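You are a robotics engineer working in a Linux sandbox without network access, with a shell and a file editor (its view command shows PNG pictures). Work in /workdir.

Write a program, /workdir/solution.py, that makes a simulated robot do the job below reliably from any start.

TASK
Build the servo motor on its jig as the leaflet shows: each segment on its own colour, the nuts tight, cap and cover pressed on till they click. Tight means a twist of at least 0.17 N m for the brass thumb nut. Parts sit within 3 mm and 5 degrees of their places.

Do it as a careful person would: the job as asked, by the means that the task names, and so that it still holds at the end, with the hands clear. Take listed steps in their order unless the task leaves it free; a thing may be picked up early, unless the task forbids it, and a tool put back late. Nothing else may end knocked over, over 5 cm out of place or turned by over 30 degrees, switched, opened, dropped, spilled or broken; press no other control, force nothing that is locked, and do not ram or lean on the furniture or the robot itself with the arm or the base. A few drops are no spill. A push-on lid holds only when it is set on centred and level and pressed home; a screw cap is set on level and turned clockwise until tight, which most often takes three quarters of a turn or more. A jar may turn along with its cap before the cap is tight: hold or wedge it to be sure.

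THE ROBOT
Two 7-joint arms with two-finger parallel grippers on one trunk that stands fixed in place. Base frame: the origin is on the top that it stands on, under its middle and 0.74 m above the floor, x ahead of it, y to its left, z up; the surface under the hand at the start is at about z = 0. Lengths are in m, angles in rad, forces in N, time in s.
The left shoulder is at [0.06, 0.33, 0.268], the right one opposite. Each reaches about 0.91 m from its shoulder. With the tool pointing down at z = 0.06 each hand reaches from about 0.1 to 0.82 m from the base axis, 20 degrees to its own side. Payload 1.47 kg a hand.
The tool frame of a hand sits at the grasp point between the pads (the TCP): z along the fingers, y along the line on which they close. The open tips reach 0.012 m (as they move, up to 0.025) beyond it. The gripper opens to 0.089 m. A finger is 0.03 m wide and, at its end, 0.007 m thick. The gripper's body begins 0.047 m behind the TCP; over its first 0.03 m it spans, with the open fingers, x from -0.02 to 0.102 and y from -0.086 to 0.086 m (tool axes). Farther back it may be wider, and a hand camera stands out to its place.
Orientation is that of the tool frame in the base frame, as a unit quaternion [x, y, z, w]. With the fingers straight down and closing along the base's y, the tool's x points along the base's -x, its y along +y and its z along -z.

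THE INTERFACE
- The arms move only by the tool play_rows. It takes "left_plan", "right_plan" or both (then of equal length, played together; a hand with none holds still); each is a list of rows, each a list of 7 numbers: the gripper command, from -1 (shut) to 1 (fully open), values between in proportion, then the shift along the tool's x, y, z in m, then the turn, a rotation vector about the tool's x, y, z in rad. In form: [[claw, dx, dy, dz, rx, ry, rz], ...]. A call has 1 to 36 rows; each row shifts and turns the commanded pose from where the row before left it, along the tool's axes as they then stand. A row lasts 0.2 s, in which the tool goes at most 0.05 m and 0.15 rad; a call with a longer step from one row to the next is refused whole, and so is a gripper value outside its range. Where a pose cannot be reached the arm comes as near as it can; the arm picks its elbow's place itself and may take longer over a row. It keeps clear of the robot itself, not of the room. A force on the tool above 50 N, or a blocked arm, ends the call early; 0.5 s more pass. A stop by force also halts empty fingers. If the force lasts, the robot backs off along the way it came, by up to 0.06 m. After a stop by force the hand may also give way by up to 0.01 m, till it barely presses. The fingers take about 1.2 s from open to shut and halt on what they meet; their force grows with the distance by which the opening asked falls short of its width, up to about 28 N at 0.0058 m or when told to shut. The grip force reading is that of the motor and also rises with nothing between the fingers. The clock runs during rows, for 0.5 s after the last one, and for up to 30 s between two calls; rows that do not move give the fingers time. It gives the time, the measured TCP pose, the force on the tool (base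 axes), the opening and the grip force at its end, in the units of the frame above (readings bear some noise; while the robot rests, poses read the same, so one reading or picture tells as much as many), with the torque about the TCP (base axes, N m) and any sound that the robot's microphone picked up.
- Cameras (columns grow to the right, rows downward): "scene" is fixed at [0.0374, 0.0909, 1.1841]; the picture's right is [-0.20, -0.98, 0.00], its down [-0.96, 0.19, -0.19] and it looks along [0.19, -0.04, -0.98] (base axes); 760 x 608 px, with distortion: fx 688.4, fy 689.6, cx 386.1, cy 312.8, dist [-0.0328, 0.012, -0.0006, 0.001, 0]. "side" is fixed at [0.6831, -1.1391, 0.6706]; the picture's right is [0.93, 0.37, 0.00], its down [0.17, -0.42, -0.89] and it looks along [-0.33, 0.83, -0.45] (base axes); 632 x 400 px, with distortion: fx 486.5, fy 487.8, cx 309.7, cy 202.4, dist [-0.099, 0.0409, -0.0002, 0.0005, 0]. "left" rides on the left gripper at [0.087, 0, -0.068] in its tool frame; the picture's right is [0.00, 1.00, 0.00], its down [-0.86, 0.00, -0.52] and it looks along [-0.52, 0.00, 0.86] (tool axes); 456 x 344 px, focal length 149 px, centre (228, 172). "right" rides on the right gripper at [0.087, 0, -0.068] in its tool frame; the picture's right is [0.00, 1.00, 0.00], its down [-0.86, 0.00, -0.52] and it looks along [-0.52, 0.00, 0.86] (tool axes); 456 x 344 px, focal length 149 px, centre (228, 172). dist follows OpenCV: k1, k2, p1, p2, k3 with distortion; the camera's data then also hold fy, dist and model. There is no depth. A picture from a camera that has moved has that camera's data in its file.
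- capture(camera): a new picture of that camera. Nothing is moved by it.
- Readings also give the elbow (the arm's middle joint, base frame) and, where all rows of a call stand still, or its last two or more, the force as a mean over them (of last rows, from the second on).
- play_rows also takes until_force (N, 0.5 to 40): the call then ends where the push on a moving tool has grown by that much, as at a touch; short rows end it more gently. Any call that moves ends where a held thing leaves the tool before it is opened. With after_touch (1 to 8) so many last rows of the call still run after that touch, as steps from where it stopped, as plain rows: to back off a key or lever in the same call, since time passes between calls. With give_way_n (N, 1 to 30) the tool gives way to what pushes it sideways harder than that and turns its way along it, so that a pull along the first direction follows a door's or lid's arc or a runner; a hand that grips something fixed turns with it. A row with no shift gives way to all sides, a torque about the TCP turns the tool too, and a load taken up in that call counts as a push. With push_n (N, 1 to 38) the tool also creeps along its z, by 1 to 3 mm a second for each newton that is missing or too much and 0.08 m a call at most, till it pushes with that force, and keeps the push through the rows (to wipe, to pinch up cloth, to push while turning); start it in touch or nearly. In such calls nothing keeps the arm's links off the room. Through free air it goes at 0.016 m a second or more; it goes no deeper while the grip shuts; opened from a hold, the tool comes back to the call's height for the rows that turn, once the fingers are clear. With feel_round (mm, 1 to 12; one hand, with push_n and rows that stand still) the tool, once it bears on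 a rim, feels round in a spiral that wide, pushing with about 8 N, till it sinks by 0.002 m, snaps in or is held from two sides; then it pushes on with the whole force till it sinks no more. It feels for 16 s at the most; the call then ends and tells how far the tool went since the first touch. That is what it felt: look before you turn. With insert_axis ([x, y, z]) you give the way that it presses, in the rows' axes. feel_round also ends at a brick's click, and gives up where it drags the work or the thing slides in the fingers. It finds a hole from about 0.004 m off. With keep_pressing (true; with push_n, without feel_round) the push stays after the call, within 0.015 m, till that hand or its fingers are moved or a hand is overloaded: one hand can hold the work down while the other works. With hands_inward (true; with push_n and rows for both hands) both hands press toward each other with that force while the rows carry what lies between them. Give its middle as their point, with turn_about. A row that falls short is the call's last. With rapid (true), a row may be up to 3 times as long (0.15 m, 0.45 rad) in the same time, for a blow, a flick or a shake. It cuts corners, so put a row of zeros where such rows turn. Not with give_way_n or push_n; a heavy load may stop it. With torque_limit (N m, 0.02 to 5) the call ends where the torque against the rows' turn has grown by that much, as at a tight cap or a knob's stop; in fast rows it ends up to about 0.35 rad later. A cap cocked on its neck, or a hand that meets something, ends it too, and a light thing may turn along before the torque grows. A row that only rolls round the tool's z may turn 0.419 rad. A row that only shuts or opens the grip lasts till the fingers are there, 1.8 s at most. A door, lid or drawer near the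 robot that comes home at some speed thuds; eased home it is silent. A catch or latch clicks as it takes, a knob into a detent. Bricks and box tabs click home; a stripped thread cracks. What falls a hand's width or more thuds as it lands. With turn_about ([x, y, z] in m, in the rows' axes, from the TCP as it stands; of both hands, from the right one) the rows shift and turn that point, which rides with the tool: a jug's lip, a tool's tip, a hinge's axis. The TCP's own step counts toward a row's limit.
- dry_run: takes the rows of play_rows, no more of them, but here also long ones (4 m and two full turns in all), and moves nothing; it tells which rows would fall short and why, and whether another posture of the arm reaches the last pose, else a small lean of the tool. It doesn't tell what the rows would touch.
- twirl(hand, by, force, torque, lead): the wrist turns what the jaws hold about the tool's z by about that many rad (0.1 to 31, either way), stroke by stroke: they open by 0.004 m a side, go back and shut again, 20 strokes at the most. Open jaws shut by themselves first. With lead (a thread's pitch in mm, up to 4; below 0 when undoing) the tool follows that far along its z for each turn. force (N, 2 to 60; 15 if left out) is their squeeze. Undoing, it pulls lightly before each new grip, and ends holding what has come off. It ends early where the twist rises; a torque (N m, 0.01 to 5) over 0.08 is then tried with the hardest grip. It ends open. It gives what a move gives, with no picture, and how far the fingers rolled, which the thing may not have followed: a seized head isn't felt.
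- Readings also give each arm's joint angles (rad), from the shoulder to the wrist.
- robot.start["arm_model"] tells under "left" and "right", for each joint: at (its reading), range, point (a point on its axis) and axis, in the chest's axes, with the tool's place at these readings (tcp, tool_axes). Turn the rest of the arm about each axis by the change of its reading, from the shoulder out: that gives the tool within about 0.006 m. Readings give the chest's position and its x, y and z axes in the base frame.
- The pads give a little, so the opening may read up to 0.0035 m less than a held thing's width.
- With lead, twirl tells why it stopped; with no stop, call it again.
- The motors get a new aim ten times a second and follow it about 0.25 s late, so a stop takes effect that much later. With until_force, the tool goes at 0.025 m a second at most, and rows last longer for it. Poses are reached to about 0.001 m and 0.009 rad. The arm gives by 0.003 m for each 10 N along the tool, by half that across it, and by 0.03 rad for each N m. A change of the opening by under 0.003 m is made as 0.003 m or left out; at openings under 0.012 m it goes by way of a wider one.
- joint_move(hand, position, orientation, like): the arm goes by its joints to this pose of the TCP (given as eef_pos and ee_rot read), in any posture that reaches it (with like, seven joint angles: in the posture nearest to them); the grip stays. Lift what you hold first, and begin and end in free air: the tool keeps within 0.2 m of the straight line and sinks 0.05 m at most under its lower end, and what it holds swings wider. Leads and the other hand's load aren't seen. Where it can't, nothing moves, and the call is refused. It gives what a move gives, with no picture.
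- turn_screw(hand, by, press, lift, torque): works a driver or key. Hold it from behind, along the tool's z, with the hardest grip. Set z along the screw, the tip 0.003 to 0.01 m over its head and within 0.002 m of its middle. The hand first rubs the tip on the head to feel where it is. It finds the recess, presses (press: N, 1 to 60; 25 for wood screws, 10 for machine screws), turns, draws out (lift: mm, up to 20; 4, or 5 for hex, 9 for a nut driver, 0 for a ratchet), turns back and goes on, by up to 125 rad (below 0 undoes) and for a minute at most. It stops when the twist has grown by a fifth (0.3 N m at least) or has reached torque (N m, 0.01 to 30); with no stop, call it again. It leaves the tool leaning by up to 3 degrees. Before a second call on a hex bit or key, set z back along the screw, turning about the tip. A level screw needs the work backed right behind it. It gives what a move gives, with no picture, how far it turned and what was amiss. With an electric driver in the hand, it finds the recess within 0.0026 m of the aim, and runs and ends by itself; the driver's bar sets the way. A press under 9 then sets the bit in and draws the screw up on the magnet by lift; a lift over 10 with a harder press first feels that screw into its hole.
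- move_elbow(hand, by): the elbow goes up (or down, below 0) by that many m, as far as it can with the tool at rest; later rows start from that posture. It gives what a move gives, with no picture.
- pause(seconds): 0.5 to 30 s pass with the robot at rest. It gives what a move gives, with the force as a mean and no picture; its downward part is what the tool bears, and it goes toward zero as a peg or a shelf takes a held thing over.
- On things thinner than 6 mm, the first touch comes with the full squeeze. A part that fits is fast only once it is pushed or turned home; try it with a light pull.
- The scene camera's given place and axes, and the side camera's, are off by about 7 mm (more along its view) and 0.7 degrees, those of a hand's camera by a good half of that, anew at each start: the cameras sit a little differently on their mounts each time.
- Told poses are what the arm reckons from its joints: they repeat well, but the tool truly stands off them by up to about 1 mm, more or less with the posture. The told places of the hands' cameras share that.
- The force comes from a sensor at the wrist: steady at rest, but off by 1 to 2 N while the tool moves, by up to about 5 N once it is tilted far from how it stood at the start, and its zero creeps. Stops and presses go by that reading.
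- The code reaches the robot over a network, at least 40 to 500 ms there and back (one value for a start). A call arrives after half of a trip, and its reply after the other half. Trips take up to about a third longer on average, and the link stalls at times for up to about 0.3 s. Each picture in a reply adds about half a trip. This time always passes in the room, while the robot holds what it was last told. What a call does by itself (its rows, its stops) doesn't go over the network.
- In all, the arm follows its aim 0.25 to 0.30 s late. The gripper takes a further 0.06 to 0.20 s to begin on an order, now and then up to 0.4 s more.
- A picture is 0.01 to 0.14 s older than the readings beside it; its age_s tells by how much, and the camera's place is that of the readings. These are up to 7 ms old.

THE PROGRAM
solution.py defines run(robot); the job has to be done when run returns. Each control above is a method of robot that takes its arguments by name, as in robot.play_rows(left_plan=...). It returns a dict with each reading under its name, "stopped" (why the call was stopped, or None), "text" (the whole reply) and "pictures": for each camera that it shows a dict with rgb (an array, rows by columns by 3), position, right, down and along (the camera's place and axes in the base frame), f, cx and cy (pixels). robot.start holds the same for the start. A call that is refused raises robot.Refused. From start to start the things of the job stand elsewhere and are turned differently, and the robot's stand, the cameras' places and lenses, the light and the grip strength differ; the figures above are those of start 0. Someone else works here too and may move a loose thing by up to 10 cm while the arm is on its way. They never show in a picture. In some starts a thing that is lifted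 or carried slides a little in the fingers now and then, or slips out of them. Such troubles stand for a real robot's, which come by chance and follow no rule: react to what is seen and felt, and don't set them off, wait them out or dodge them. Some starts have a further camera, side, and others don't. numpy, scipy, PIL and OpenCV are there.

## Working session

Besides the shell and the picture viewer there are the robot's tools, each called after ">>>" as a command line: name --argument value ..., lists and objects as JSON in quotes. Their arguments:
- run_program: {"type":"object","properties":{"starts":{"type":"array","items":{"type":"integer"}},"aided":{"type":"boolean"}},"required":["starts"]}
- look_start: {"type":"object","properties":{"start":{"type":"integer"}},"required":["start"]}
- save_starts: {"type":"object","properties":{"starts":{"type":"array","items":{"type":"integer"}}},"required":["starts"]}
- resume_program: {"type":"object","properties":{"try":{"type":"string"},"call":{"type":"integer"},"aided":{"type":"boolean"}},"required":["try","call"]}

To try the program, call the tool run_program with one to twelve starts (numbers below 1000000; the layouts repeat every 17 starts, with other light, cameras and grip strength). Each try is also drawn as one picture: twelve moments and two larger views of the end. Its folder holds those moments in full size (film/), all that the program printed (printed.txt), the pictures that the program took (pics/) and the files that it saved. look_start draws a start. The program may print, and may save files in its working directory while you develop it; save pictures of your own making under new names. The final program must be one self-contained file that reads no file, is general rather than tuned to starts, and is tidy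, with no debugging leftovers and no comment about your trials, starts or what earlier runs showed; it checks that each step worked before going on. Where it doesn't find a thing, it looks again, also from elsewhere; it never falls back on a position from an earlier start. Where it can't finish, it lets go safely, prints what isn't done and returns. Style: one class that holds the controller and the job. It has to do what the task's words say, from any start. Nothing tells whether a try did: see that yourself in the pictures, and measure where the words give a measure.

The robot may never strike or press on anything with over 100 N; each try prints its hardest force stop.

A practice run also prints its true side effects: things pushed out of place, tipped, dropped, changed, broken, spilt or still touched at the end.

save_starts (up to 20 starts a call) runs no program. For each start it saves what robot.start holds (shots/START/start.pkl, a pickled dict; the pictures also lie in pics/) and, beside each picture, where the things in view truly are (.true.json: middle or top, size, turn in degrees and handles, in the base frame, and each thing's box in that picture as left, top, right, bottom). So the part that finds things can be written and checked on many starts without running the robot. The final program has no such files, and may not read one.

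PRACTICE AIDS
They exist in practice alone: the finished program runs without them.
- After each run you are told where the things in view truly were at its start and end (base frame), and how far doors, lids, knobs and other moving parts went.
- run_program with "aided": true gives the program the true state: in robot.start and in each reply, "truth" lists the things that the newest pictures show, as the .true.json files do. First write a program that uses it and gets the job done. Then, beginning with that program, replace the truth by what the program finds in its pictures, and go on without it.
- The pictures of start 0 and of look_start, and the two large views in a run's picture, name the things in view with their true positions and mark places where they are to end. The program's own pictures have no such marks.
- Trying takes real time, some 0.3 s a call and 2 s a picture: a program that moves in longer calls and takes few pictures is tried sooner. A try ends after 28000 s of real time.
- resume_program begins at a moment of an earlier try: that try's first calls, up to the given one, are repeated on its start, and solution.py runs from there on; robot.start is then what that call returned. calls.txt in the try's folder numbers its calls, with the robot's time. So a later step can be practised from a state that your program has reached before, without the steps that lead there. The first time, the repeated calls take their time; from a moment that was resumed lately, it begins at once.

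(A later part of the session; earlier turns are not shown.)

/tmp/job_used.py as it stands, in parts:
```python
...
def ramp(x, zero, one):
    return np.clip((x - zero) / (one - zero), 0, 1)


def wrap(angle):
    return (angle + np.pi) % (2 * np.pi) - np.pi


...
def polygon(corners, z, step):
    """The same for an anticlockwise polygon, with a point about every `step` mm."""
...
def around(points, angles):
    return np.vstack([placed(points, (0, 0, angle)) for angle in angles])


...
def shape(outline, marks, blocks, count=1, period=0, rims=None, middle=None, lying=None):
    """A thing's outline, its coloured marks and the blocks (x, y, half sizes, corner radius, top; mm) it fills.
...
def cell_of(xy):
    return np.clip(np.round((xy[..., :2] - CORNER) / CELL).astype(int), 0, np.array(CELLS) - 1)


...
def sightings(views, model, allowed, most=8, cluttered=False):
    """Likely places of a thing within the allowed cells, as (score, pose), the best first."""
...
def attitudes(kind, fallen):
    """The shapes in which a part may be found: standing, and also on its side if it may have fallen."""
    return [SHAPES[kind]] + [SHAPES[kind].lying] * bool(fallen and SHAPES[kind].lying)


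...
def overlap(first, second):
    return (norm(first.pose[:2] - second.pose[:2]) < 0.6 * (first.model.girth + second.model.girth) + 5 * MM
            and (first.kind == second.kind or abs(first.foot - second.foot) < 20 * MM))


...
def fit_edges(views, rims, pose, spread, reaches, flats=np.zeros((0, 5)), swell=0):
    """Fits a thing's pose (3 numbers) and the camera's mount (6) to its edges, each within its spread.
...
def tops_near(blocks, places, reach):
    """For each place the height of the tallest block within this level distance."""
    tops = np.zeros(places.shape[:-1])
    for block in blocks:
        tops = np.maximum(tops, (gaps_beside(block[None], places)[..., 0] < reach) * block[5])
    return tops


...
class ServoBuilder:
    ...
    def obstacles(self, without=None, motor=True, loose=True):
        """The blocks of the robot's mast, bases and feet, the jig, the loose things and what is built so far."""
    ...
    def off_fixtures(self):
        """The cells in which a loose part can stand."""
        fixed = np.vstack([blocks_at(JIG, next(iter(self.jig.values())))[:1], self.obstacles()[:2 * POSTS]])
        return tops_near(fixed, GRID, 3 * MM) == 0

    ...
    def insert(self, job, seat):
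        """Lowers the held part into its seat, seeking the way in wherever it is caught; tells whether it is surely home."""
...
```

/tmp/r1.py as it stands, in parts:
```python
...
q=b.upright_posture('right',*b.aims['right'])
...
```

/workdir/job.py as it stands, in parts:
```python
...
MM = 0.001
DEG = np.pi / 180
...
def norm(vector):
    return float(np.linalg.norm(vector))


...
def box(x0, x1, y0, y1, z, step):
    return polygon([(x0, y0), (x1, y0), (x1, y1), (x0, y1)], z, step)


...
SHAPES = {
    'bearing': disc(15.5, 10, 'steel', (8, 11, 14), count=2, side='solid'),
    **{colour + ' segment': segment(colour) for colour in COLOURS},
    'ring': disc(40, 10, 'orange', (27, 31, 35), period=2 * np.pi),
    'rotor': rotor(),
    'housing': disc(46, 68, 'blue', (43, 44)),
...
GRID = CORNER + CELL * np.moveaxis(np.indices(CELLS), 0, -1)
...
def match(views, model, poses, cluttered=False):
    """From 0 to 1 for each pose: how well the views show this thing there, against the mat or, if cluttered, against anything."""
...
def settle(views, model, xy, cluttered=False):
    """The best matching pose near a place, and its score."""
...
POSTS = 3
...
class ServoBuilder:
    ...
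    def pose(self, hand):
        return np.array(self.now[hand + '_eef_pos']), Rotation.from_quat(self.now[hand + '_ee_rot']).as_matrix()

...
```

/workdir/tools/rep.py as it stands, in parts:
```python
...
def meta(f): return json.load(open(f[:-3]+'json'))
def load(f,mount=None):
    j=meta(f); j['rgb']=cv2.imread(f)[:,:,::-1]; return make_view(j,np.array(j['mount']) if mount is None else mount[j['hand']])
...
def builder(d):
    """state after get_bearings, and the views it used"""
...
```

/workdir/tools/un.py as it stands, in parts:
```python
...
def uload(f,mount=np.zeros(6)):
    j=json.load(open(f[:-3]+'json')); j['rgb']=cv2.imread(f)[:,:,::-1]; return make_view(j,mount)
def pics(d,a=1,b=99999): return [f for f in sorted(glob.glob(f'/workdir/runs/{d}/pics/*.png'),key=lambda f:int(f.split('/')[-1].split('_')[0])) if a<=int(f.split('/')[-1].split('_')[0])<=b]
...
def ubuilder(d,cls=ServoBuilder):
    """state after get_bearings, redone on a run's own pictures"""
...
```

```bash
cd /workdir && cat > /tmp/b3.py <<'E'
import sys; sys.path.insert(0,'/workdir/tools')
from bench import *
res={}
for d in ('052_start5103','052_start5104','052_start5106','052_start5109','052_start5111','052_start5112','052_start5113','052_start5114'):
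    b=un.ubuilder(d); views=b.used[:21]
    om=cv2.dilate((b.room[...,0]>0).astype('u1'),np.ones((9,9)))>0
    free=b.off_fixtures()&om&(tops_near(b.obstacles()[2*POSTS:],GRID,12*MM)==0)
    for kind in SHAPES:
        for model in attitudes(kind,True):
            for s,p in sightings(views,model,free,6,True):
                th=Record(kind=kind,model=model,pose=p,foot=0)
                if any(overlap(th,q) for q in b.loose): continue
                room=float(b.room[tuple(cell_of(p))][0])
                res.setdefault((kind,model is not SHAPES[kind]),[]).append((round(s,2),round(s*float(ramp(room,0,.012)),2),round(room*1000),d[-4:],(p[:2]*1000).round().astype(int).tolist()))
for k,v in res.items(): print(k,max(v)[0],sorted(v,key=lambda x:-x[1])[:2])
E
timeout 570 python3 /tmp/b3.py
```

```text
('bearing', False) 0.51 [(0.2, 0.2, 30, '5114', [-108, 229]), (0.46, 0.0, 0, '5103', [526, 74])]
('bearing', True) 0.72 [(0.32, 0.32, 16, '5114', [-29, 320]), (0.29, 0.29, 16, '5103', [102, -278])]
('red segment', False) 0.34 [(0.26, 0.26, 81, '5114', [161, 435]), (0.26, 0.26, 92, '5114', [184, 414])]
('yellow segment', False) 0.62 [(0.29, 0.29, 108, '5112', [192, -242]), (0.26, 0.26, 102, '5114', [92, -494])]
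('yellow segment', True) 0.53 [(0.5, 0.0, 0, '5103', [591, -806]), (0.47, 0.0, 0, '5103', [600, -741])]
('green segment', True) 0.04 [(0.04, 0.04, 80, '5112', [546, 140]), (0.03, 0.03, 187, '5113', [372, 72])]
('ring', False) 0.11 [(0.05, 0.05, 186, '5106', [564, 331]), (0.04, 0.04, 175, '5103', [371, 170])]
('ring', True) 0.56 [(0.3, 0.3, 152, '5104', [126, 132]), (0.22, 0.22, 144, '5111', [267, 295])]
('rotor', False) 0.32 [(0.32, 0.23, 9, '5114', [62, 4]), (0.21, 0.21, 76, '5111', [62, -5])]
('rotor', True) 0.5 [(0.19, 0.19, 66, '5111', [53, 2]), (0.22, 0.18, 10, '5103', [-46, -19])]
('housing', False) 0.18 [(0.12, 0.09, 9, '5103', [707, -584]), (0.14, 0.07, 6, '5106', [704, -493])]
('housing', True) 0.37 [(0.3, 0.3, 148, '5109', [251, -392]), (0.23, 0.23, 176, '5112', [299, -349])]
('shield', False) 0.31 [(0.21, 0.21, 14, '5104', [-215, -194]), (0.11, 0.11, 14, '5114', [-81, -79])]
('nut', False) 0.62 [(0.38, 0.38, 171, '5106', [336, 140]), (0.37, 0.37, 96, '5103', [108, -83])]
('nut', True) 0.7 [(0.36, 0.36, 99, '5103', [112, -83]), (0.3, 0.3, 229, '5104', [208, -60])]
('seal', False) 0.38 [(0.38, 0.38, 29, '5113', [485, -309]), (0.37, 0.37, 144, '5104', [325, 279])]
('seal', True) 0.64 [(0.64, 0.59, 11, '5104', [813, -238]), (0.4, 0.4, 138, '5112', [242, 408])]
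('spacer', False) 0.55 [(0.4, 0.4, 192, '5109', [367, -426]), (0.31, 0.29, 11, '5111', [762, 194])]
('spacer', True) 0.56 [(0.44, 0.44, 13, '5111', [-41, -37]), (0.33, 0.24, 9, '5106', [762, 186])]
('pulley', False) 0.53 [(0.3, 0.28, 11, '5114', [-29, 330]), (0.26, 0.13, 6, '5109', [-31, 326])]
('pulley', True) 0.63 [(0.29, 0.29, 119, '5104', [192, -230]), (0.28, 0.2, 9, '5104', [122, -352])]
('cover', False) 0.42 [(0.25, 0.25, 66, '5111', [50, -5]), (0.24, 0.23, 11, '5103', [-51, -23])]
('cover', True) 0.65 [(0.3, 0.3, 66, '5111', [53, 5]), (0.29, 0.29, 66, '5106', [50, 14])]
('cap', False) 0.51 [(0.51, 0.51, 16, '5104', [818, -240]), (0.41, 0.41, 127, '5112', [237, 382])]
('cap', True) 0.55 [(0.55, 0.51, 11, '5104', [814, -236]), (0.34, 0.34, 49, '5103', [459, 7])]
('stand', False) 0.45 [(0.25, 0.17, 8, '5114', [-28, 335]), (0.1, 0.05, 6, '5114', [-90, -52])]
('red segment', True) 0.15 [(0.15, 0.0, 0, '5109', [574, -924])]
```

```bash
cd /workdir && cp job.py /tmp/job_old.py && mkdir -p /tmp/old && cp job.py /tmp/old/job.py && cat > /tmp/b4.py <<'E'
import sys; sys.path[:0]=['/workdir/tools']
from bench import *
res=[]
ds=[d.split('/')[-1] for d in sorted(glob.glob('/workdir/runs/04[78]_*')+glob.glob('/workdir/runs/05[12]_*'))][int(sys.argv[1])::2]
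for d in ds:
    try:
        if d.startswith('052'): b=un.ubuilder(d); views=b.used; parts=b.loose
        else:
            b,views=rep.builder(d); parts=pickle.load(open(sorted(glob.glob(f'/workdir/runs/{d}/state_*.pkl'))[0],'rb'))['loose']
    except Exception as e: continue
    free=b.off_fixtures()
    for kind,model in SHAPES.items():
        for s,p in sightings(views,model,free,4+2*model.count,False):
            th=Record(kind=kind,model=model,pose=p,foot=0)
            real=any(q.kind==kind and norm(q.pose[:2]-p[:2])<.008 for q in parts)
            on=[q.kind for q in parts if overlap(th,q)]
            res.append((d,kind,real,on,s,settle(views,model,p[:2],True)[1],p,float(b.room[tuple(cell_of(p))][0])))
pickle.dump(res,open(f'/tmp/b4_{sys.argv[1]}.pkl','wb'))
E
(python3 /tmp/b4.py 0 > /tmp/b4_0.out 2>&1 &) ; (python3 /tmp/b4.py 1 > /tmp/b4_1.out 2>&1 &) ; sleep 2
cat > /tmp/l1.py <<'E'
import sys; sys.path[:0]=['/workdir/tools']
from bench import *
C=[]
for f in sorted(glob.glob('/workdir/runs/04[5-9]*/log.txt')+glob.glob('/workdir/runs/05[01]*/log.txt')):
    d=f.split('/')[-2]
    for l in open(f):
        m=re.match(r'## fallen (\w+ segment) call (\d+) ',l)
        if m:
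            x=f'/workdir/runs/{d}/{int(m[2]):04d}_look.png'
            if not os.path.exists(x): continue
            j=rep.meta(x); T=[t for t in j['truth'] if dev.kind(t['name'])==m[1] and t['tilt']==90 and t['centre'][2]<.012 and norm(np.array(t['centre'][:2])-j['position'][:2])<.1]
            if T: C.append((x,m[1],np.array(T[0]['centre'][:2]),T[0]['yaw']))
pickle.dump(C,open('/tmp/lying.pkl','wb')); print(len(C))
E
python3 /tmp/l1.py
```

```text
23
```

```bash
cd /workdir && cat > /tmp/l2.py <<'E'
import sys; sys.path[:0]=['/workdir/tools']
from bench import *
C=pickle.load(open('/tmp/lying.pkl','rb'))
V=[(rep.load(x),k,xy,yaw) for x,k,xy,yaw in C]
V+=[(un.uload(un.pics('052_start5113',302,302)[0]),'yellow segment',np.array([.45,-.042]),77),(un.uload(un.pics('052_start5106',524,524)[0]),'yellow segment',np.array([.346,-.169]),153)]
def mk(colour,w,z,zend,variant):
    side=np.array([(-25.5,-17),(-17.5,-17),(-17.5,-w),(17.5,-w),(17.5,-17),(25.5,-17)])
    ends=around(box(20.5,22.5,-9,9,14,5),(0,np.pi))
    outline=polygon(np.vstack([side,-side]),z,4)
    rims=None
    if variant:
        end=box(18,25.5,-17,17,9,2.5); end=end[end[:,3]>-.5]
        end[:,2]=np.where(end[:,3]>.5,np.interp(abs(end[:,1]),(.009,.017),(zend*MM,.009)),.009)
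        rims=around(end,(0,np.pi))
        if variant==2: outline=np.vstack([rims[::2],outline[abs(outline[:,1])>.0175]])
    return shape(outline,[(colour,ends),('solid',box(-10,10,-8,8,17,5))],[(0,0,25.5,20,0,18)],period=np.pi,middle=9,rims=rims)
for args in ((20,11,0,0),(19,9,16,1),(18,9,16,1),(19,9,16,2),(18,9,16,2),(18,9,14,2)):
    R=[]
    for v,k,xy,yaw in V:
        m=mk(k.split()[0],*args); p,s=settle([v],m,xy,True)
        n,ag=fit_edges([v],m.rims,p,(3*MM,3*MM,10*DEG),(4,3,2,1.5),swell=.5)
        R.append((s,ag,norm(p[:2]-xy)*1000,norm(n[:2]-xy)*1000,abs(wrap(2*(p[2]-yaw*DEG-np.pi/2))/2/DEG),abs(wrap(2*(n[2]-yaw*DEG-np.pi/2))/2/DEG)))
    R=np.array(R); R[:,4:]=np.minimum(R[:,4:],90-R[:,4:]); print(args,'median',np.median(R,0),'min',R.min(0)[:2],'max',R.max(0)[2:])
E
python3 /tmp/l2.py
```

```text
(20, 11, 0, 0) median [0.66 0.65 1.12 1.21 0.99 0.74] min [0.58 0.41] max [5.7  8.18 3.01 2.6 ]
(19, 9, 16, 1) median [0.62 0.8  1.   1.23 1.01 0.71] min [0.56 0.65] max [5.7  5.04 3.01 2.18]
(18, 9, 16, 1) median [0.53 0.8  1.8  1.34 0.99 0.7 ] min [0.47 0.62] max [5.83 5.44 3.99 2.16]
(19, 9, 16, 2) median [0.65 0.8  1.   1.2  1.11 0.97] min [0.6  0.65] max [3.35 4.9  3.95 2.18]
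(18, 9, 16, 2) median [0.58 0.8  1.8  1.13 1.16 0.57] min [0.52 0.55] max [3.64 5.67 5.   2.11]
(18, 9, 14, 2) median [0.57 0.85 2.24 0.86 1.95 0.64] min [0.51 0.25] max [4.61 5.88 4.84 1.74]
```

```bash
cd /workdir && ls && wc -l src/*.py && cat src/a_head.py src/b_vision.py
```

```text
__pycache__
final.py
job.py
pics
runs
shots
solution.py
src
src_v1
src_v2
src_v3
src_v4
src_v5
start0
tools
v
  180 src/a_head.py
  288 src/b_vision.py
  226 src/c_hand.py
  329 src/d_robot.py
  163 src/e_look.py
  403 src/f_job.py
 1589 total
"""Builds the servo motor on its jig, working from the two hand cameras and the wrist force sensors."""
import itertools
from types import SimpleNamespace as Record

import cv2
import numpy as np
from scipy.ndimage import maximum_filter
from scipy.optimize import least_squares
from scipy.sparse import csr_matrix
from scipy.sparse.csgraph import dijkstra
from scipy.spatial.transform import Rotation

MM = 0.001
DEG = np.pi / 180


# ---------------------------------------------------------------- geometry

def ramp(x, zero, one):
    return np.clip((x - zero) / (one - zero), 0, 1)


def wrap(angle):
    return (angle + np.pi) % (2 * np.pi) - np.pi


def heading(angle):
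    return np.array([np.cos(angle), np.sin(angle)])


def heading3(angle):
    return np.r_[heading(angle), 0]


def norm(vector):
    return float(np.linalg.norm(vector))


def eased(length):
    """Shares of a way that is so many full rows long, one to a row, with a gentle start and end."""
    rows = np.arange(int(length + 2.6) if length > 0.4 else 1)
    steps = np.minimum(np.minimum(rows, rows[::-1]) + 1, 2.5)
    return steps.cumsum() / steps.sum()


def circle(radius, z, count=24, centre=(0, 0)):
    """Points of a level circle given in mm, as rows of x, y, z (m) and the outward normal."""
    normal = heading(np.arange(count) * 2 * np.pi / count).T
    return np.c_[(radius * normal + centre) * MM, np.full(count, z * MM), normal]


def polygon(corners, z, step):
    """The same for an anticlockwise polygon, with a point about every `step` mm."""
    corners, rows = np.array(corners, float), []
    for a, b in zip(corners, np.roll(corners, -1, 0)):
        count = max(1, round(norm(b - a) / step))
        along = (b - a) / norm(b - a)
        for share in (np.arange(count) + 1) / (count + 1):
            rows.append([*(a + share * (b - a)) * MM, z * MM, along[1], -along[0]])
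    return np.array(rows)


def box(x0, x1, y0, y1, z, step):
    return polygon([(x0, y0), (x1, y0), (x1, y1), (x0, y1)], z, step)


def placed(points, poses):
    """Model points as they stand at one pose (x, y, yaw) or at each of an array of poses."""
    x, y, yaw = np.moveaxis(np.asarray(poses, float), -1, 0)[..., None]
    c, s = np.cos(yaw), np.sin(yaw)
    px, py, pz, nx, ny = points.T
    return np.stack([x + c * px - s * py, y + s * px + c * py, pz + 0 * x, c * nx - s * ny, s * nx + c * ny], -1)


def around(points, angles):
    return np.vstack([placed(points, (0, 0, angle)) for angle in angles])


# ---------------------------------------------------------------- the things

RODS = np.array([0, 120, 240]) * DEG
POCKETS = (30 + 60 * np.arange(6)) * DEG
COLOURS = ('red', 'yellow', 'green')
SEGMENT_CAP = [(-9, -11), (0.6, -17), (4.2, -8.5), (5, 0), (4.2, 8.5), (0.6, 17), (-9, 11)]
SEGMENT_CORE = [(-9, -11.5), (3.5, -20), (7.7, -10.5), (9, 0), (7.7, 10.5), (3.5, 20), (-9, 11.5)]


def shape(outline, marks, blocks, count=1, period=0, rims=None, middle=None, lying=None):
    """A thing's outline, its coloured marks and the blocks (x, y, half sizes, corner radius, top; mm) it fills.

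    It looks the same after a turn by its period, and after any turn where that is 0. Its walls reach as far
    below the height `middle` as the outline lies above it. `lying` is its shape once it has fallen on its side.
    """
    blocks = np.array(blocks, float) * MM
    return Record(outline=outline, marks=marks, blocks=blocks, count=count, period=period, lying=lying,
                  rims=outline if rims is None else rims, middle=outline[0, 2] / 2 if middle is None else middle * MM,
                  top=blocks[:, 5].max(), radius=float(np.hypot(*outline[:, :2].T).max()), girth=norm(blocks[0, 2:4]) + blocks[0, 4])


def face(z, *radii):
    return np.vstack([circle(radius, z, 12) for radius in radii])


def roller(x0, x1, radius, middle, share=1):
    """The outline of a cylinder that lies along x with its axis at the height `middle`, or so much of its upper side."""
    points = box(x0, x1, -share * radius, share * radius, middle, max(2.5, radius / 4))
    points[:, 2] += np.sqrt(np.maximum((radius * MM) ** 2 - points[:, 1] ** 2, 0))
    return points


def disc(radius, height, colour, marked, count=1, side=None, period=np.pi):
    half = height / 2
    lying = shape(roller(-half, half, radius, radius), [(side or colour, roller(-half / 2, half / 2, radius, radius, 0.5))],
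                  [(0, 0, half, radius, 0, 2 * radius)], period=period, middle=radius)
    return shape(circle(radius, height), [(colour, face(height, *marked))], [(0, 0, 0, 0, radius, height)], count,
                 rims=circle(radius, height, 48), lying=lying)


def segment(colour):
    side = np.array([(-25.5, -17), (-17.5, -17), (-17.5, -20), (17.5, -20), (17.5, -17), (25.5, -17)])
    ends = around(box(20.5, 22.5, -9, 9, 14, 5), (0, np.pi))
    lying = shape(polygon(np.vstack([side, -side]), 11, 4), [(colour, ends), ('solid', box(-10, 10, -8, 8, 17, 5))],
                  [(0, 0, 25.5, 20, 0, 18)], period=np.pi, middle=9)
    return shape(polygon(SEGMENT_CORE, 46, 5), [(colour, polygon(np.array(SEGMENT_CAP) * (0.5, 0.7) - (1, 0), 51, 4))],
                 [(0, 0, 5, 16, 4, 51)], count=2, period=2 * np.pi, rims=polygon(SEGMENT_CAP, 51, 2), lying=lying)


def rotor():
    neck = roller(24, 66, 6, 21)
    lying = shape(np.vstack([roller(-18, 18, 21, 21), neck[neck[:, 3] == 0][::2]]),
                  [('dark', roller(-9, 9, 21, 21, 0.5)), ('solid', box(26, 104, -1, 1, 26, 8))],
                  [(0, 0, 18, 21, 0, 42), (41, 0, 69, 6, 0, 27)], period=2 * np.pi, middle=21)
    shaft = np.vstack([circle(0, z, 1) for z in range(69, 140, 10)])
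    return shape(circle(21, 45), [('dark', face(45, 13, 17)), ('solid', shaft)],
                 [(0, 0, 0, 0, 21, 47), (0, 0, 0, 0, 7, 95), (0, 0, 0, 0, 4, 139)], rims=circle(21, 45, 48), lying=lying)


def nut():
    model = disc(12, 14, 'brass', (6, 9), count=3, period=2 * np.pi)
    body, collar = roller(-3, 7, 12, 12), roller(-7, -3, 6.5, 12)
    model.lying.outline = model.lying.rims = np.vstack([body[(body[:, 0] > -2 * MM) | (abs(body[:, 1]) > 6.5 * MM)], collar[collar[:, 0] < -4 * MM]])
    return model


def cover():
    lying = shape(box(-7, 7, -20, 20, 34, 4), [('dark', box(-3, 3, -14, 14, 34, 5))], [(0, 0, 7, 20, 0, 34)], period=2 * np.pi)
    return shape(box(-17, 17, -20, 20, 14, 4), [('dark', np.vstack([box(-11, 11, -14, 14, 14, 7), face(14, 4)]))],
                 [(0, 0, 17, 20, 0, 14)], period=np.pi, lying=lying)


SHAPES = {
    'bearing': disc(15.5, 10, 'steel', (8, 11, 14), count=2, side='solid'),
    **{colour + ' segment': segment(colour) for colour in COLOURS},
    'ring': disc(40, 10, 'orange', (27, 31, 35), period=2 * np.pi),
    'rotor': rotor(),
    'housing': disc(46, 68, 'blue', (43, 44)),
    'shield': shape(np.vstack([around(circle(46, 12, 48)[3:14], RODS), around(circle(8, 12, 12, (54, 0))[[0, 1, 2, 3, 9, 10, 11]], RODS)]),
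                    [('light', face(13, 28, 40)), ('light', around(circle(5, 12, 6, (53, 0)), RODS))],
                    [(0, 0, 0, 0, 46, 13), (0, 0, 0, 0, 20, 27)] + [(*54 * heading(rod), 0, 0, 9, 13) for rod in RODS], period=2 * np.pi / 3),
    'nut': nut(),
    'seal': disc(13, 10, 'brown', (9, 10.5)),
    'spacer': disc(9, 10, 'dark', (3, 6)),
    'pulley': disc(17.4, 22, 'light', (8, 11, 14), side='solid'),
    'cover': cover(),
    'cap': disc(7.8, 14, 'red', (2, 4), period=2 * np.pi),
    'stand': shape(circle(26, 14), [('light', face(22, 12, 18))], [(0, 0, 0, 0, 29, 26)]),
}
UNDERSIDES = {'cap': (face(14, 1, 2), face(14, 5.2), 0.8), 'ring': (face(10, 25, 30), face(10, 27.5), 1.09),
              'nut': (face(14, 6.8, 7.1), face(14, 5.2, 5.6), 0.95), 'cover': (box(-13.5, 13.5, -16.5, 16.5, 14, 3), face(14, 4, 8), 0.78)}
JIG = shape(box(-88, 72, -85, 85, 12, 14),
            [('dark', np.vstack([box(-60, 50, -76, 76, 12, 20), box(40, 64, -60, 60, 12, 30)])),
             ('light', np.vstack([circle(43, 30), circle(19, 33, 12)])),
             ('light', box(-82, -52.5, -17.7, 17.7, 36, 8)),
             ('vivid', around(np.vstack([circle(2, 12, 3, (54, 0)), circle(2, 28, 3, (31, 0))]), POCKETS))],
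            [(-8, 0, 80, 85, 0, 12), (0, 0, 0, 0, 46, 30), (-67, -5, 16, 24, 0, 34)]
            + [(x, y, 0, 0, 6, 19) for x in (-76.4, 60.3) for y in (-73.4, 73.4)]
            + [(*54 * heading(rod), 0, 0, 4, 117) for rod in RODS], period=2 * np.pi)
JIG_TABS = around(box(49, 59, -7.2, 7.2, 12, 3.5), POCKETS)
JIG_RIMS = np.vstack([box(-88, 72, -85, 85, 12, 11), box(-83.2, -51.3, -18.9, 18.9, 36, 6), circle(46, 28, 48)]
                     + [circle(5.8, 13, 10, (x, y)) for x in (-76.4, 60.3) for y in (-73.4, 73.4)])


# ---------------------------------------------------------------- pictures

CELL = 3 * MM
CORNER = np.array([-0.3, -1.11])
CELLS = (420, 740)
TALLEST = 0.3
GRID = CORNER + CELL * np.moveaxis(np.indices(CELLS), 0, -1)
LEVELS = np.arange(1, 16) * TALLEST / 15
MAT = np.array([75, 120, 92], 'f4')


def make_view(picture, mount):
    """A picture in colours that are measured against the mat round about, with its camera."""
    rgb = picture['rgb'].astype('f4')
    r, g, b = rgb.transpose(2, 0, 1)
    greenish = (g > 1.15 * r) & (g > 1.04 * b) & (g > 35)
    usual = np.median(rgb[greenish], 0) if greenish.sum() > 500 else MAT
    ratio = cv2.GaussianBlur(rgb, (0, 0), 0.8) / usual
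    level = ratio.mean(2)
    mat = (np.ptp(ratio, axis=2) < 0.13 * level) & (level > 0.45) & (level < 1.7)
    mat = cv2.erode(mat.astype('f4'), np.ones((3, 3)))[..., None]
    local = (cv2.GaussianBlur(mat * rgb, (0, 0), 9) + 0.03 * usual) / (cv2.GaussianBlur(mat, (0, 0), 9)[..., None] + 0.03)
    rows, columns = np.indices(level.shape)
    axes = np.array([picture['right'], picture['down'], picture['along']], float)
    rays = np.dstack([columns - picture['cx'], rows - picture['cy'], np.full(level.shape, picture['f'])]) @ axes
    steepness = np.clip(-rays[..., 2] / np.linalg.norm(rays, axis=2), 0, 1)
    clear_of_fingers = rows < 1.13 * picture['cy'] + 60 * ramp(abs(columns - picture['cx']), 100, 190)
    return Record(rgb=rgb / local.astype('f4') * MAT, raw=rgb / usual * MAT, mount=mount, axes=axes, masks={},
                  position=np.array(picture['position']), f=picture['f'], centre=np.array([picture['cx'], picture['cy']]),
                  weight=(steepness ** 4 * clear_of_fingers).astype('f4'))


def likeness(rgb, name):
    """From 0 to 1: how much each of these colours is like the named one."""
    r, g, b = np.moveaxis(rgb, -1, 0)
    total = r + g + b + 30
    u, v, level = (r - g) / total, (b - (r + g) / 2) / total, (r + g + b) / MAT.sum()
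    tint = np.hypot(u + 0.157 * level / (level + 0.105), v + 0.017)
    if name == 'mat':
        return ramp(tint, 0.13, 0.04) * ramp(level, 0.4, 0.8) * ramp(level, 1.7, 1.25)
    if name == 'solid':
        return 1 - likeness(rgb, 'mat')
    grey = ramp(np.hypot(u + 0.02, v), 0.14, 0.08)
    if name == 'steel':
        return grey * np.maximum(ramp(tint, 0.03, 0.08), ramp(level, 0.7, 0.4))
    if name == 'light':
        return grey * ramp(level, 0.95, 1.4)
    if name == 'dark':
        return ramp(level, 0.95, 0.6) * ramp(np.hypot(u + 0.05, v), 0.18, 0.1) * ramp(tint + 0.25 * (1 - level), 0.06, 0.15)
    if name == 'blue':
        return ramp(v, 0.06, 0.2)
    if name == 'green':
        return ramp(u, -0.19, -0.3) * ramp(level, 0.3, 0.55)
    if name == 'vivid':
        return np.max([likeness(rgb, colour) for colour in COLOURS], 0)
    hue, strength = np.arctan2(-v, u + 0.05) / DEG, np.hypot(u + 0.05, v)
    low, high, least = {'red': (10, 38, 0.3), 'brown': (10, 45, 0.17), 'orange': (38, 58, 0.28),
                        'brass': (56, 100, 0.17), 'yellow': (58, 95, 0.24)}[name]
    return ramp(hue, low - 8, low) * ramp(hue, high + 8, high) * ramp(strength, 0.5 * least, least)


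def mask(view, colour):
    """The likeness of a whole view to a colour, from 0 to 255."""
    if colour not in view.masks:
        view.masks[colour] = np.round(255 * likeness(view.rgb, colour)).astype('u1')
    return view.masks[colour]


def colour_at(view, colour, pixels):
    return sample(mask(view, colour), pixels) / 255


def seen_from(views, foot):
    """The views as they would be if a surface at this height were the bench."""
    return [Record(**{**vars(view), 'position': view.position - (0, 0, foot)}) for view in views]


def camera_matrix(view, mount=None):
    """The 3 by 4 projection of a view, set right by what is known of the camera's mount."""
    mount = view.mount if mount is None else mount
    lens = np.array([[view.f, 0, view.centre[0]], [0, view.f, view.centre[1]], [0, 0, 1]])
    return lens @ Rotation.from_rotvec(mount[3:]).as_matrix() @ np.c_[view.axes, -view.axes @ view.position - mount[:3]]


def project(view, points, mount=None):
    matrix = camera_matrix(view, mount)
    image = points[..., :3] @ matrix[:, :3].T + matrix[:, 3]
    return image[..., :2] / np.maximum(image[..., 2:], 1e-3)


def sample(image, pixels, method=cv2.INTER_LINEAR):
    grid = np.clip(pixels, -99, 9999).reshape(-1, pixels.shape[-2], 2).astype('f4')
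    return cv2.remap(image, grid, None, method).reshape(pixels.shape[:-1] + image.shape[2:])


def from_above(view, image, z):
    """An image of this view laid on the map of the bench, as if all of it lay at the height z."""
    plane = np.array([[0, CELL, CORNER[0]], [CELL, 0, CORNER[1]], [0, 0, z], [0, 0, 1]])
    return cv2.warpPerspective(image, camera_matrix(view) @ plane, CELLS[::-1], flags=cv2.INTER_LINEAR | cv2.WARP_INVERSE_MAP)


def cell_of(xy):
    return np.clip(np.round((xy[..., :2] - CORNER) / CELL).astype(int), 0, np.array(CELLS) - 1)


def mosaic(views, colour, z):
    total, weights = np.zeros(CELLS, 'f4'), 1e-3
    for view in views:
        weight = view.weight / float(view.position[2]) ** 2
        total = total + from_above(view, mask(view, colour) * weight / 255, z)
        weights = weights + from_above(view, weight, z)
    return (total / (weights + 0.05)).astype('f4')


def ring_mean(image, inner, outer):
    reach = int(outer / CELL) + 1
    distance = CELL * np.hypot(*np.mgrid[-reach:reach + 1, -reach:reach + 1])
    kernel = ramp(distance, inner - CELL, inner) * ramp(distance, outer + CELL, outer)
    return np.maximum(cv2.filter2D(image, -1, (kernel / kernel.sum()).astype('f4')), 0)


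def silhouette(view, points, middle):
    """Outline points as the camera sees them against the ground: those that face it lie at the foot of their wall."""
    facing = ((view.position[:2] - points[..., :2]) * points[..., 3:]).sum(-1) > 0
    points = points.copy()
    points[..., 2] += 2 * facing * (middle - points[..., 2])
    return points


def match(views, model, poses, cluttered=False):
    """From 0 to 1 for each pose: how well the views show this thing there, against the mat or, if cluttered, against anything."""
    scores, weights = [], []
    outline = placed(model.outline, poses)
    for view in views:
        distance = norm(view.position - np.r_[poses[:, :2].mean(0), 0])
        weight = sample(view.weight, project(view, outline[len(poses) // 2])).mean() / distance ** 2
        if weight < 0.05:
            continue
        edge = silhouette(view, outline, model.middle)
        step = np.dstack([edge[..., 3:], 0 * edge[..., :1]]) * max(2 * MM, 1.4 * distance / view.f)
        outside, inside = project(view, edge[..., :3] + step), project(view, edge[..., :3] - step)
        contrast = colour_at(view, 'mat', outside) - colour_at(view, 'mat', inside)
        if cluttered:
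            change = np.linalg.norm(np.log((sample(view.rgb, outside) + 25) / (sample(view.rgb, inside) + 25)), axis=-1)
            contrast = np.maximum(contrast, 0.7 * ramp(change, 0.2, 0.7) * colour_at(view, 'solid', inside))
        colours = [colour_at(view, colour, project(view, placed(points, poses))).mean(-1) for colour, points in model.marks]
        scores.append(np.clip(contrast, 0, 1).mean(-1) * np.prod(colours, 0) ** (1 / len(colours)))
        weights.append(weight)
    if not scores:
        return np.zeros(len(poses))
    scores = np.array(scores)
    weights = np.array(weights)[:, None] * (0.25 + scores)
    return (weights * scores).sum(0) / weights.sum(0)


def settle(views, model, xy, cluttered=False):
    """The best matching pose near a place, and its score."""
    yaws = np.arange(0, model.period, min(15 * DEG, 10 * MM / model.radius)) if model.period else np.zeros(1)
    pose, step = np.r_[xy, 0], max(2 * MM, model.radius / 20)
    for _ in range(3):
        shifts = step * np.arange(-2, 3)
        poses = pose + np.array(list(itertools.product(shifts, shifts, yaws)))
        scores = match(views, model, poses, cluttered)
        pose, step = poses[scores.argmax()], step / 2
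        yaws = step / model.radius * np.arange(-2, 3) * 2 if model.period else yaws
    return pose, float(scores.max())


def sightings(views, model, allowed, most=8, cluttered=False):
    """Likely places of a thing within the allowed cells, as (score, pose), the best first."""
    colour, points = model.marks[0]
    radii = np.hypot(*points[:, :2].T)
    inner = radii.min() if radii.min() > 20 * MM else 0
    outer = min(model.radius, 1.4 * model.girth) + 4 * MM
    coloured = mosaic(views, colour, points[0, 2]) * (allowed | cluttered).astype('f4')
    promise = (ring_mean(coloured, inner, radii.max()) - 0.7 * ring_mean(coloured, outer, outer + 5 * MM)) * allowed
    if not cluttered:
        promise *= ring_mean(mosaic(views, 'mat', 0), outer, outer + 12 * MM) ** 0.7
    peaks = np.argwhere((promise == maximum_filter(promise, 7)) & (promise > 0.02))
    peaks = peaks[np.argsort(-promise[tuple(peaks.T)])[:most]]
    found = [settle(views, model, CORNER + CELL * peak, cluttered)[::-1] for peak in peaks]
    return sorted(found, key=lambda sighting: -sighting[0])


def attitudes(kind, fallen):
    """The shapes in which a part may be found: standing, and also on its side if it may have fallen."""
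    return [SHAPES[kind]] + [SHAPES[kind].lying] * bool(fallen and SHAPES[kind].lying)


def spot(views, kind, allowed, foot=0, fallen=False):
    """All that might be a part of this kind in the allowed cells of a surface at this height."""
    return [Record(kind=kind, model=model, pose=pose, foot=foot, score=score * (0.7 if foot else 1),
                   lost=False, fallen=fallen, inverted=False, snags=0, seen_by=None, job=None)
            for model in attitudes(kind, fallen)
            for score, pose in sightings(seen_from(views, foot), model, allowed, 4 + 2 * SHAPES[kind].count, foot > 0)]


def overlap(first, second):
    return (norm(first.pose[:2] - second.pose[:2]) < 0.6 * (first.model.girth + second.model.girth) + 5 * MM
            and (first.kind == second.kind or abs(first.foot - second.foot) < 20 * MM))


def recognise(spotted, wanted):
    """The best of what was spotted, as many of each kind as are wanted; each place goes to its best match."""
    things = []
    for thing in sorted(spotted, key=lambda thing: -thing.score):
        if sum(other.kind == thing.kind for other in things) < wanted[thing.kind] and not any(overlap(thing, other) for other in things):
            things.append(thing)
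    return things


def shows_underside(view, part):
    """Whether a part that has a top and a bottom lies upside down, told by the shading of its face."""
    if part.kind not in UNDERSIDES or part.model is not SHAPES[part.kind]:
        return False
    first, second, ratio = UNDERSIDES[part.kind]
    first, second = (sample(view.raw, project(view, placed(points, part.pose))[None]).mean() for points in (first, second))
    return first < ratio * second


def carve(views):
    """For each cell the lowest height at which some view sees through to the mat."""
    heights = np.full(CELLS, TALLEST, 'f4')
    mats = [cv2.erode(np.uint8(255) * (mask(view, 'mat') > 100) * (view.weight > 0), np.ones((3, 3))) for view in views]
    for z in np.arange(TALLEST, -MM, -10 * MM):
        for view, mat in zip(views, mats):
            if view.position[2] > z + 30 * MM:
                heights[from_above(view, mat, z) > 127] = max(z, 0)
    return heights


def edges_in(view, points, mount, reach):
    """For outline points: whether an edge shows within `reach` pixels, where it is, and its normal."""
    normals = np.c_[points[:, 3:], np.zeros(len(points))] * 0.1 * MM
    pixels = project(view, points, mount)
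    along = project(view, points[:, :3] + np.cross([0, 0, 1], normals), mount) - pixels
    across = along[:, ::-1] * (1, -1) / (np.linalg.norm(along, axis=1, keepdims=True) + 1e-12)
    across *= np.sign(((project(view, points[:, :3] + normals, mount) - pixels) * across).sum(1, keepdims=True))
    steps = np.arange(-reach - 1, reach + 2.1, 0.25)
    line = sample(view.raw, pixels[:, None] + steps[:, None] * across[:, None], cv2.INTER_CUBIC)
    change = np.linalg.norm(line - line[:, -3:].mean(1, keepdims=True), axis=2)
    slope, steps = (change[:, :-6] - change[:, 6:]), steps[3:-3]
    outermost = slope / (1 + (change[:, 6:] / 25) ** 2)
    best = (outermost * np.exp(-0.5 * (steps / reach) ** 2)).argmax(1)
    near = slope * (abs(steps - steps[best, None] + 0.25) < 1.3)
    near = np.clip(near - 0.6 * near.max(1, keepdims=True), 1e-6, None)
    offset = (near * steps).sum(1) / near.sum(1)
    seen = (slope.max(1) > 12) & (abs(offset) < reach) & (sample(view.weight, pixels[None])[0] > 0.02)
    return seen, pixels + offset[:, None] * across, across


def fit_edges(views, rims, pose, spread, reaches, flats=np.zeros((0, 5)), swell=0):
    """Fits a thing's pose (3 numbers) and the camera's mount (6) to its edges, each within its spread.

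    Rims are top edges of walls and count only where the wall is hidden; all edges may lie out or in by about
    `swell` pixels. Returns the nine numbers, that offset, and the share of the edge points that agree with them.
    """
    model = np.vstack([rims, flats])
    start = np.r_[pose, views[0].mount, 0]
    spread = np.r_[spread, np.zeros(9 - len(spread)), swell]
    free = spread > 0

    def state(change):
        numbers = start.copy()
        numbers[free] += change * spread[free]
        return numbers

    def misfit(change):
        numbers = state(change)
        points = placed(model, numbers[:3])
        return np.concatenate([((project(view, points[seen], numbers[3:9]) - pixels) * across).sum(1) + numbers[9]
                               for view, seen, pixels, across in found] + [0.5 * change])

    change = np.zeros(free.sum())
    for reach in reaches:
        numbers, found, expected = state(change), [], 0
        points = placed(model, numbers[:3])
        for view in views:
            seen, pixels, across = edges_in(view, points, numbers[3:9], reach)
            towards = view.position - points[:, :3]
            shown = ((towards[:, :2] * points[:, 3:]).sum(1) < 0.08 * towards[:, 2]) | (np.arange(len(model)) >= len(rims))
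            expected += (shown & (sample(view.weight, pixels[None])[0] > 0.02)).sum()
            seen &= shown
            found.append((view, seen, pixels[seen], across[seen]))
        change = least_squares(misfit, change, loss='cauchy', f_scale=max(0.4, reach / 4), max_nfev=10).x
    return state(change), float((abs(misfit(change)[:-len(change)]) < 0.8).sum() / max(expected, 1))
```

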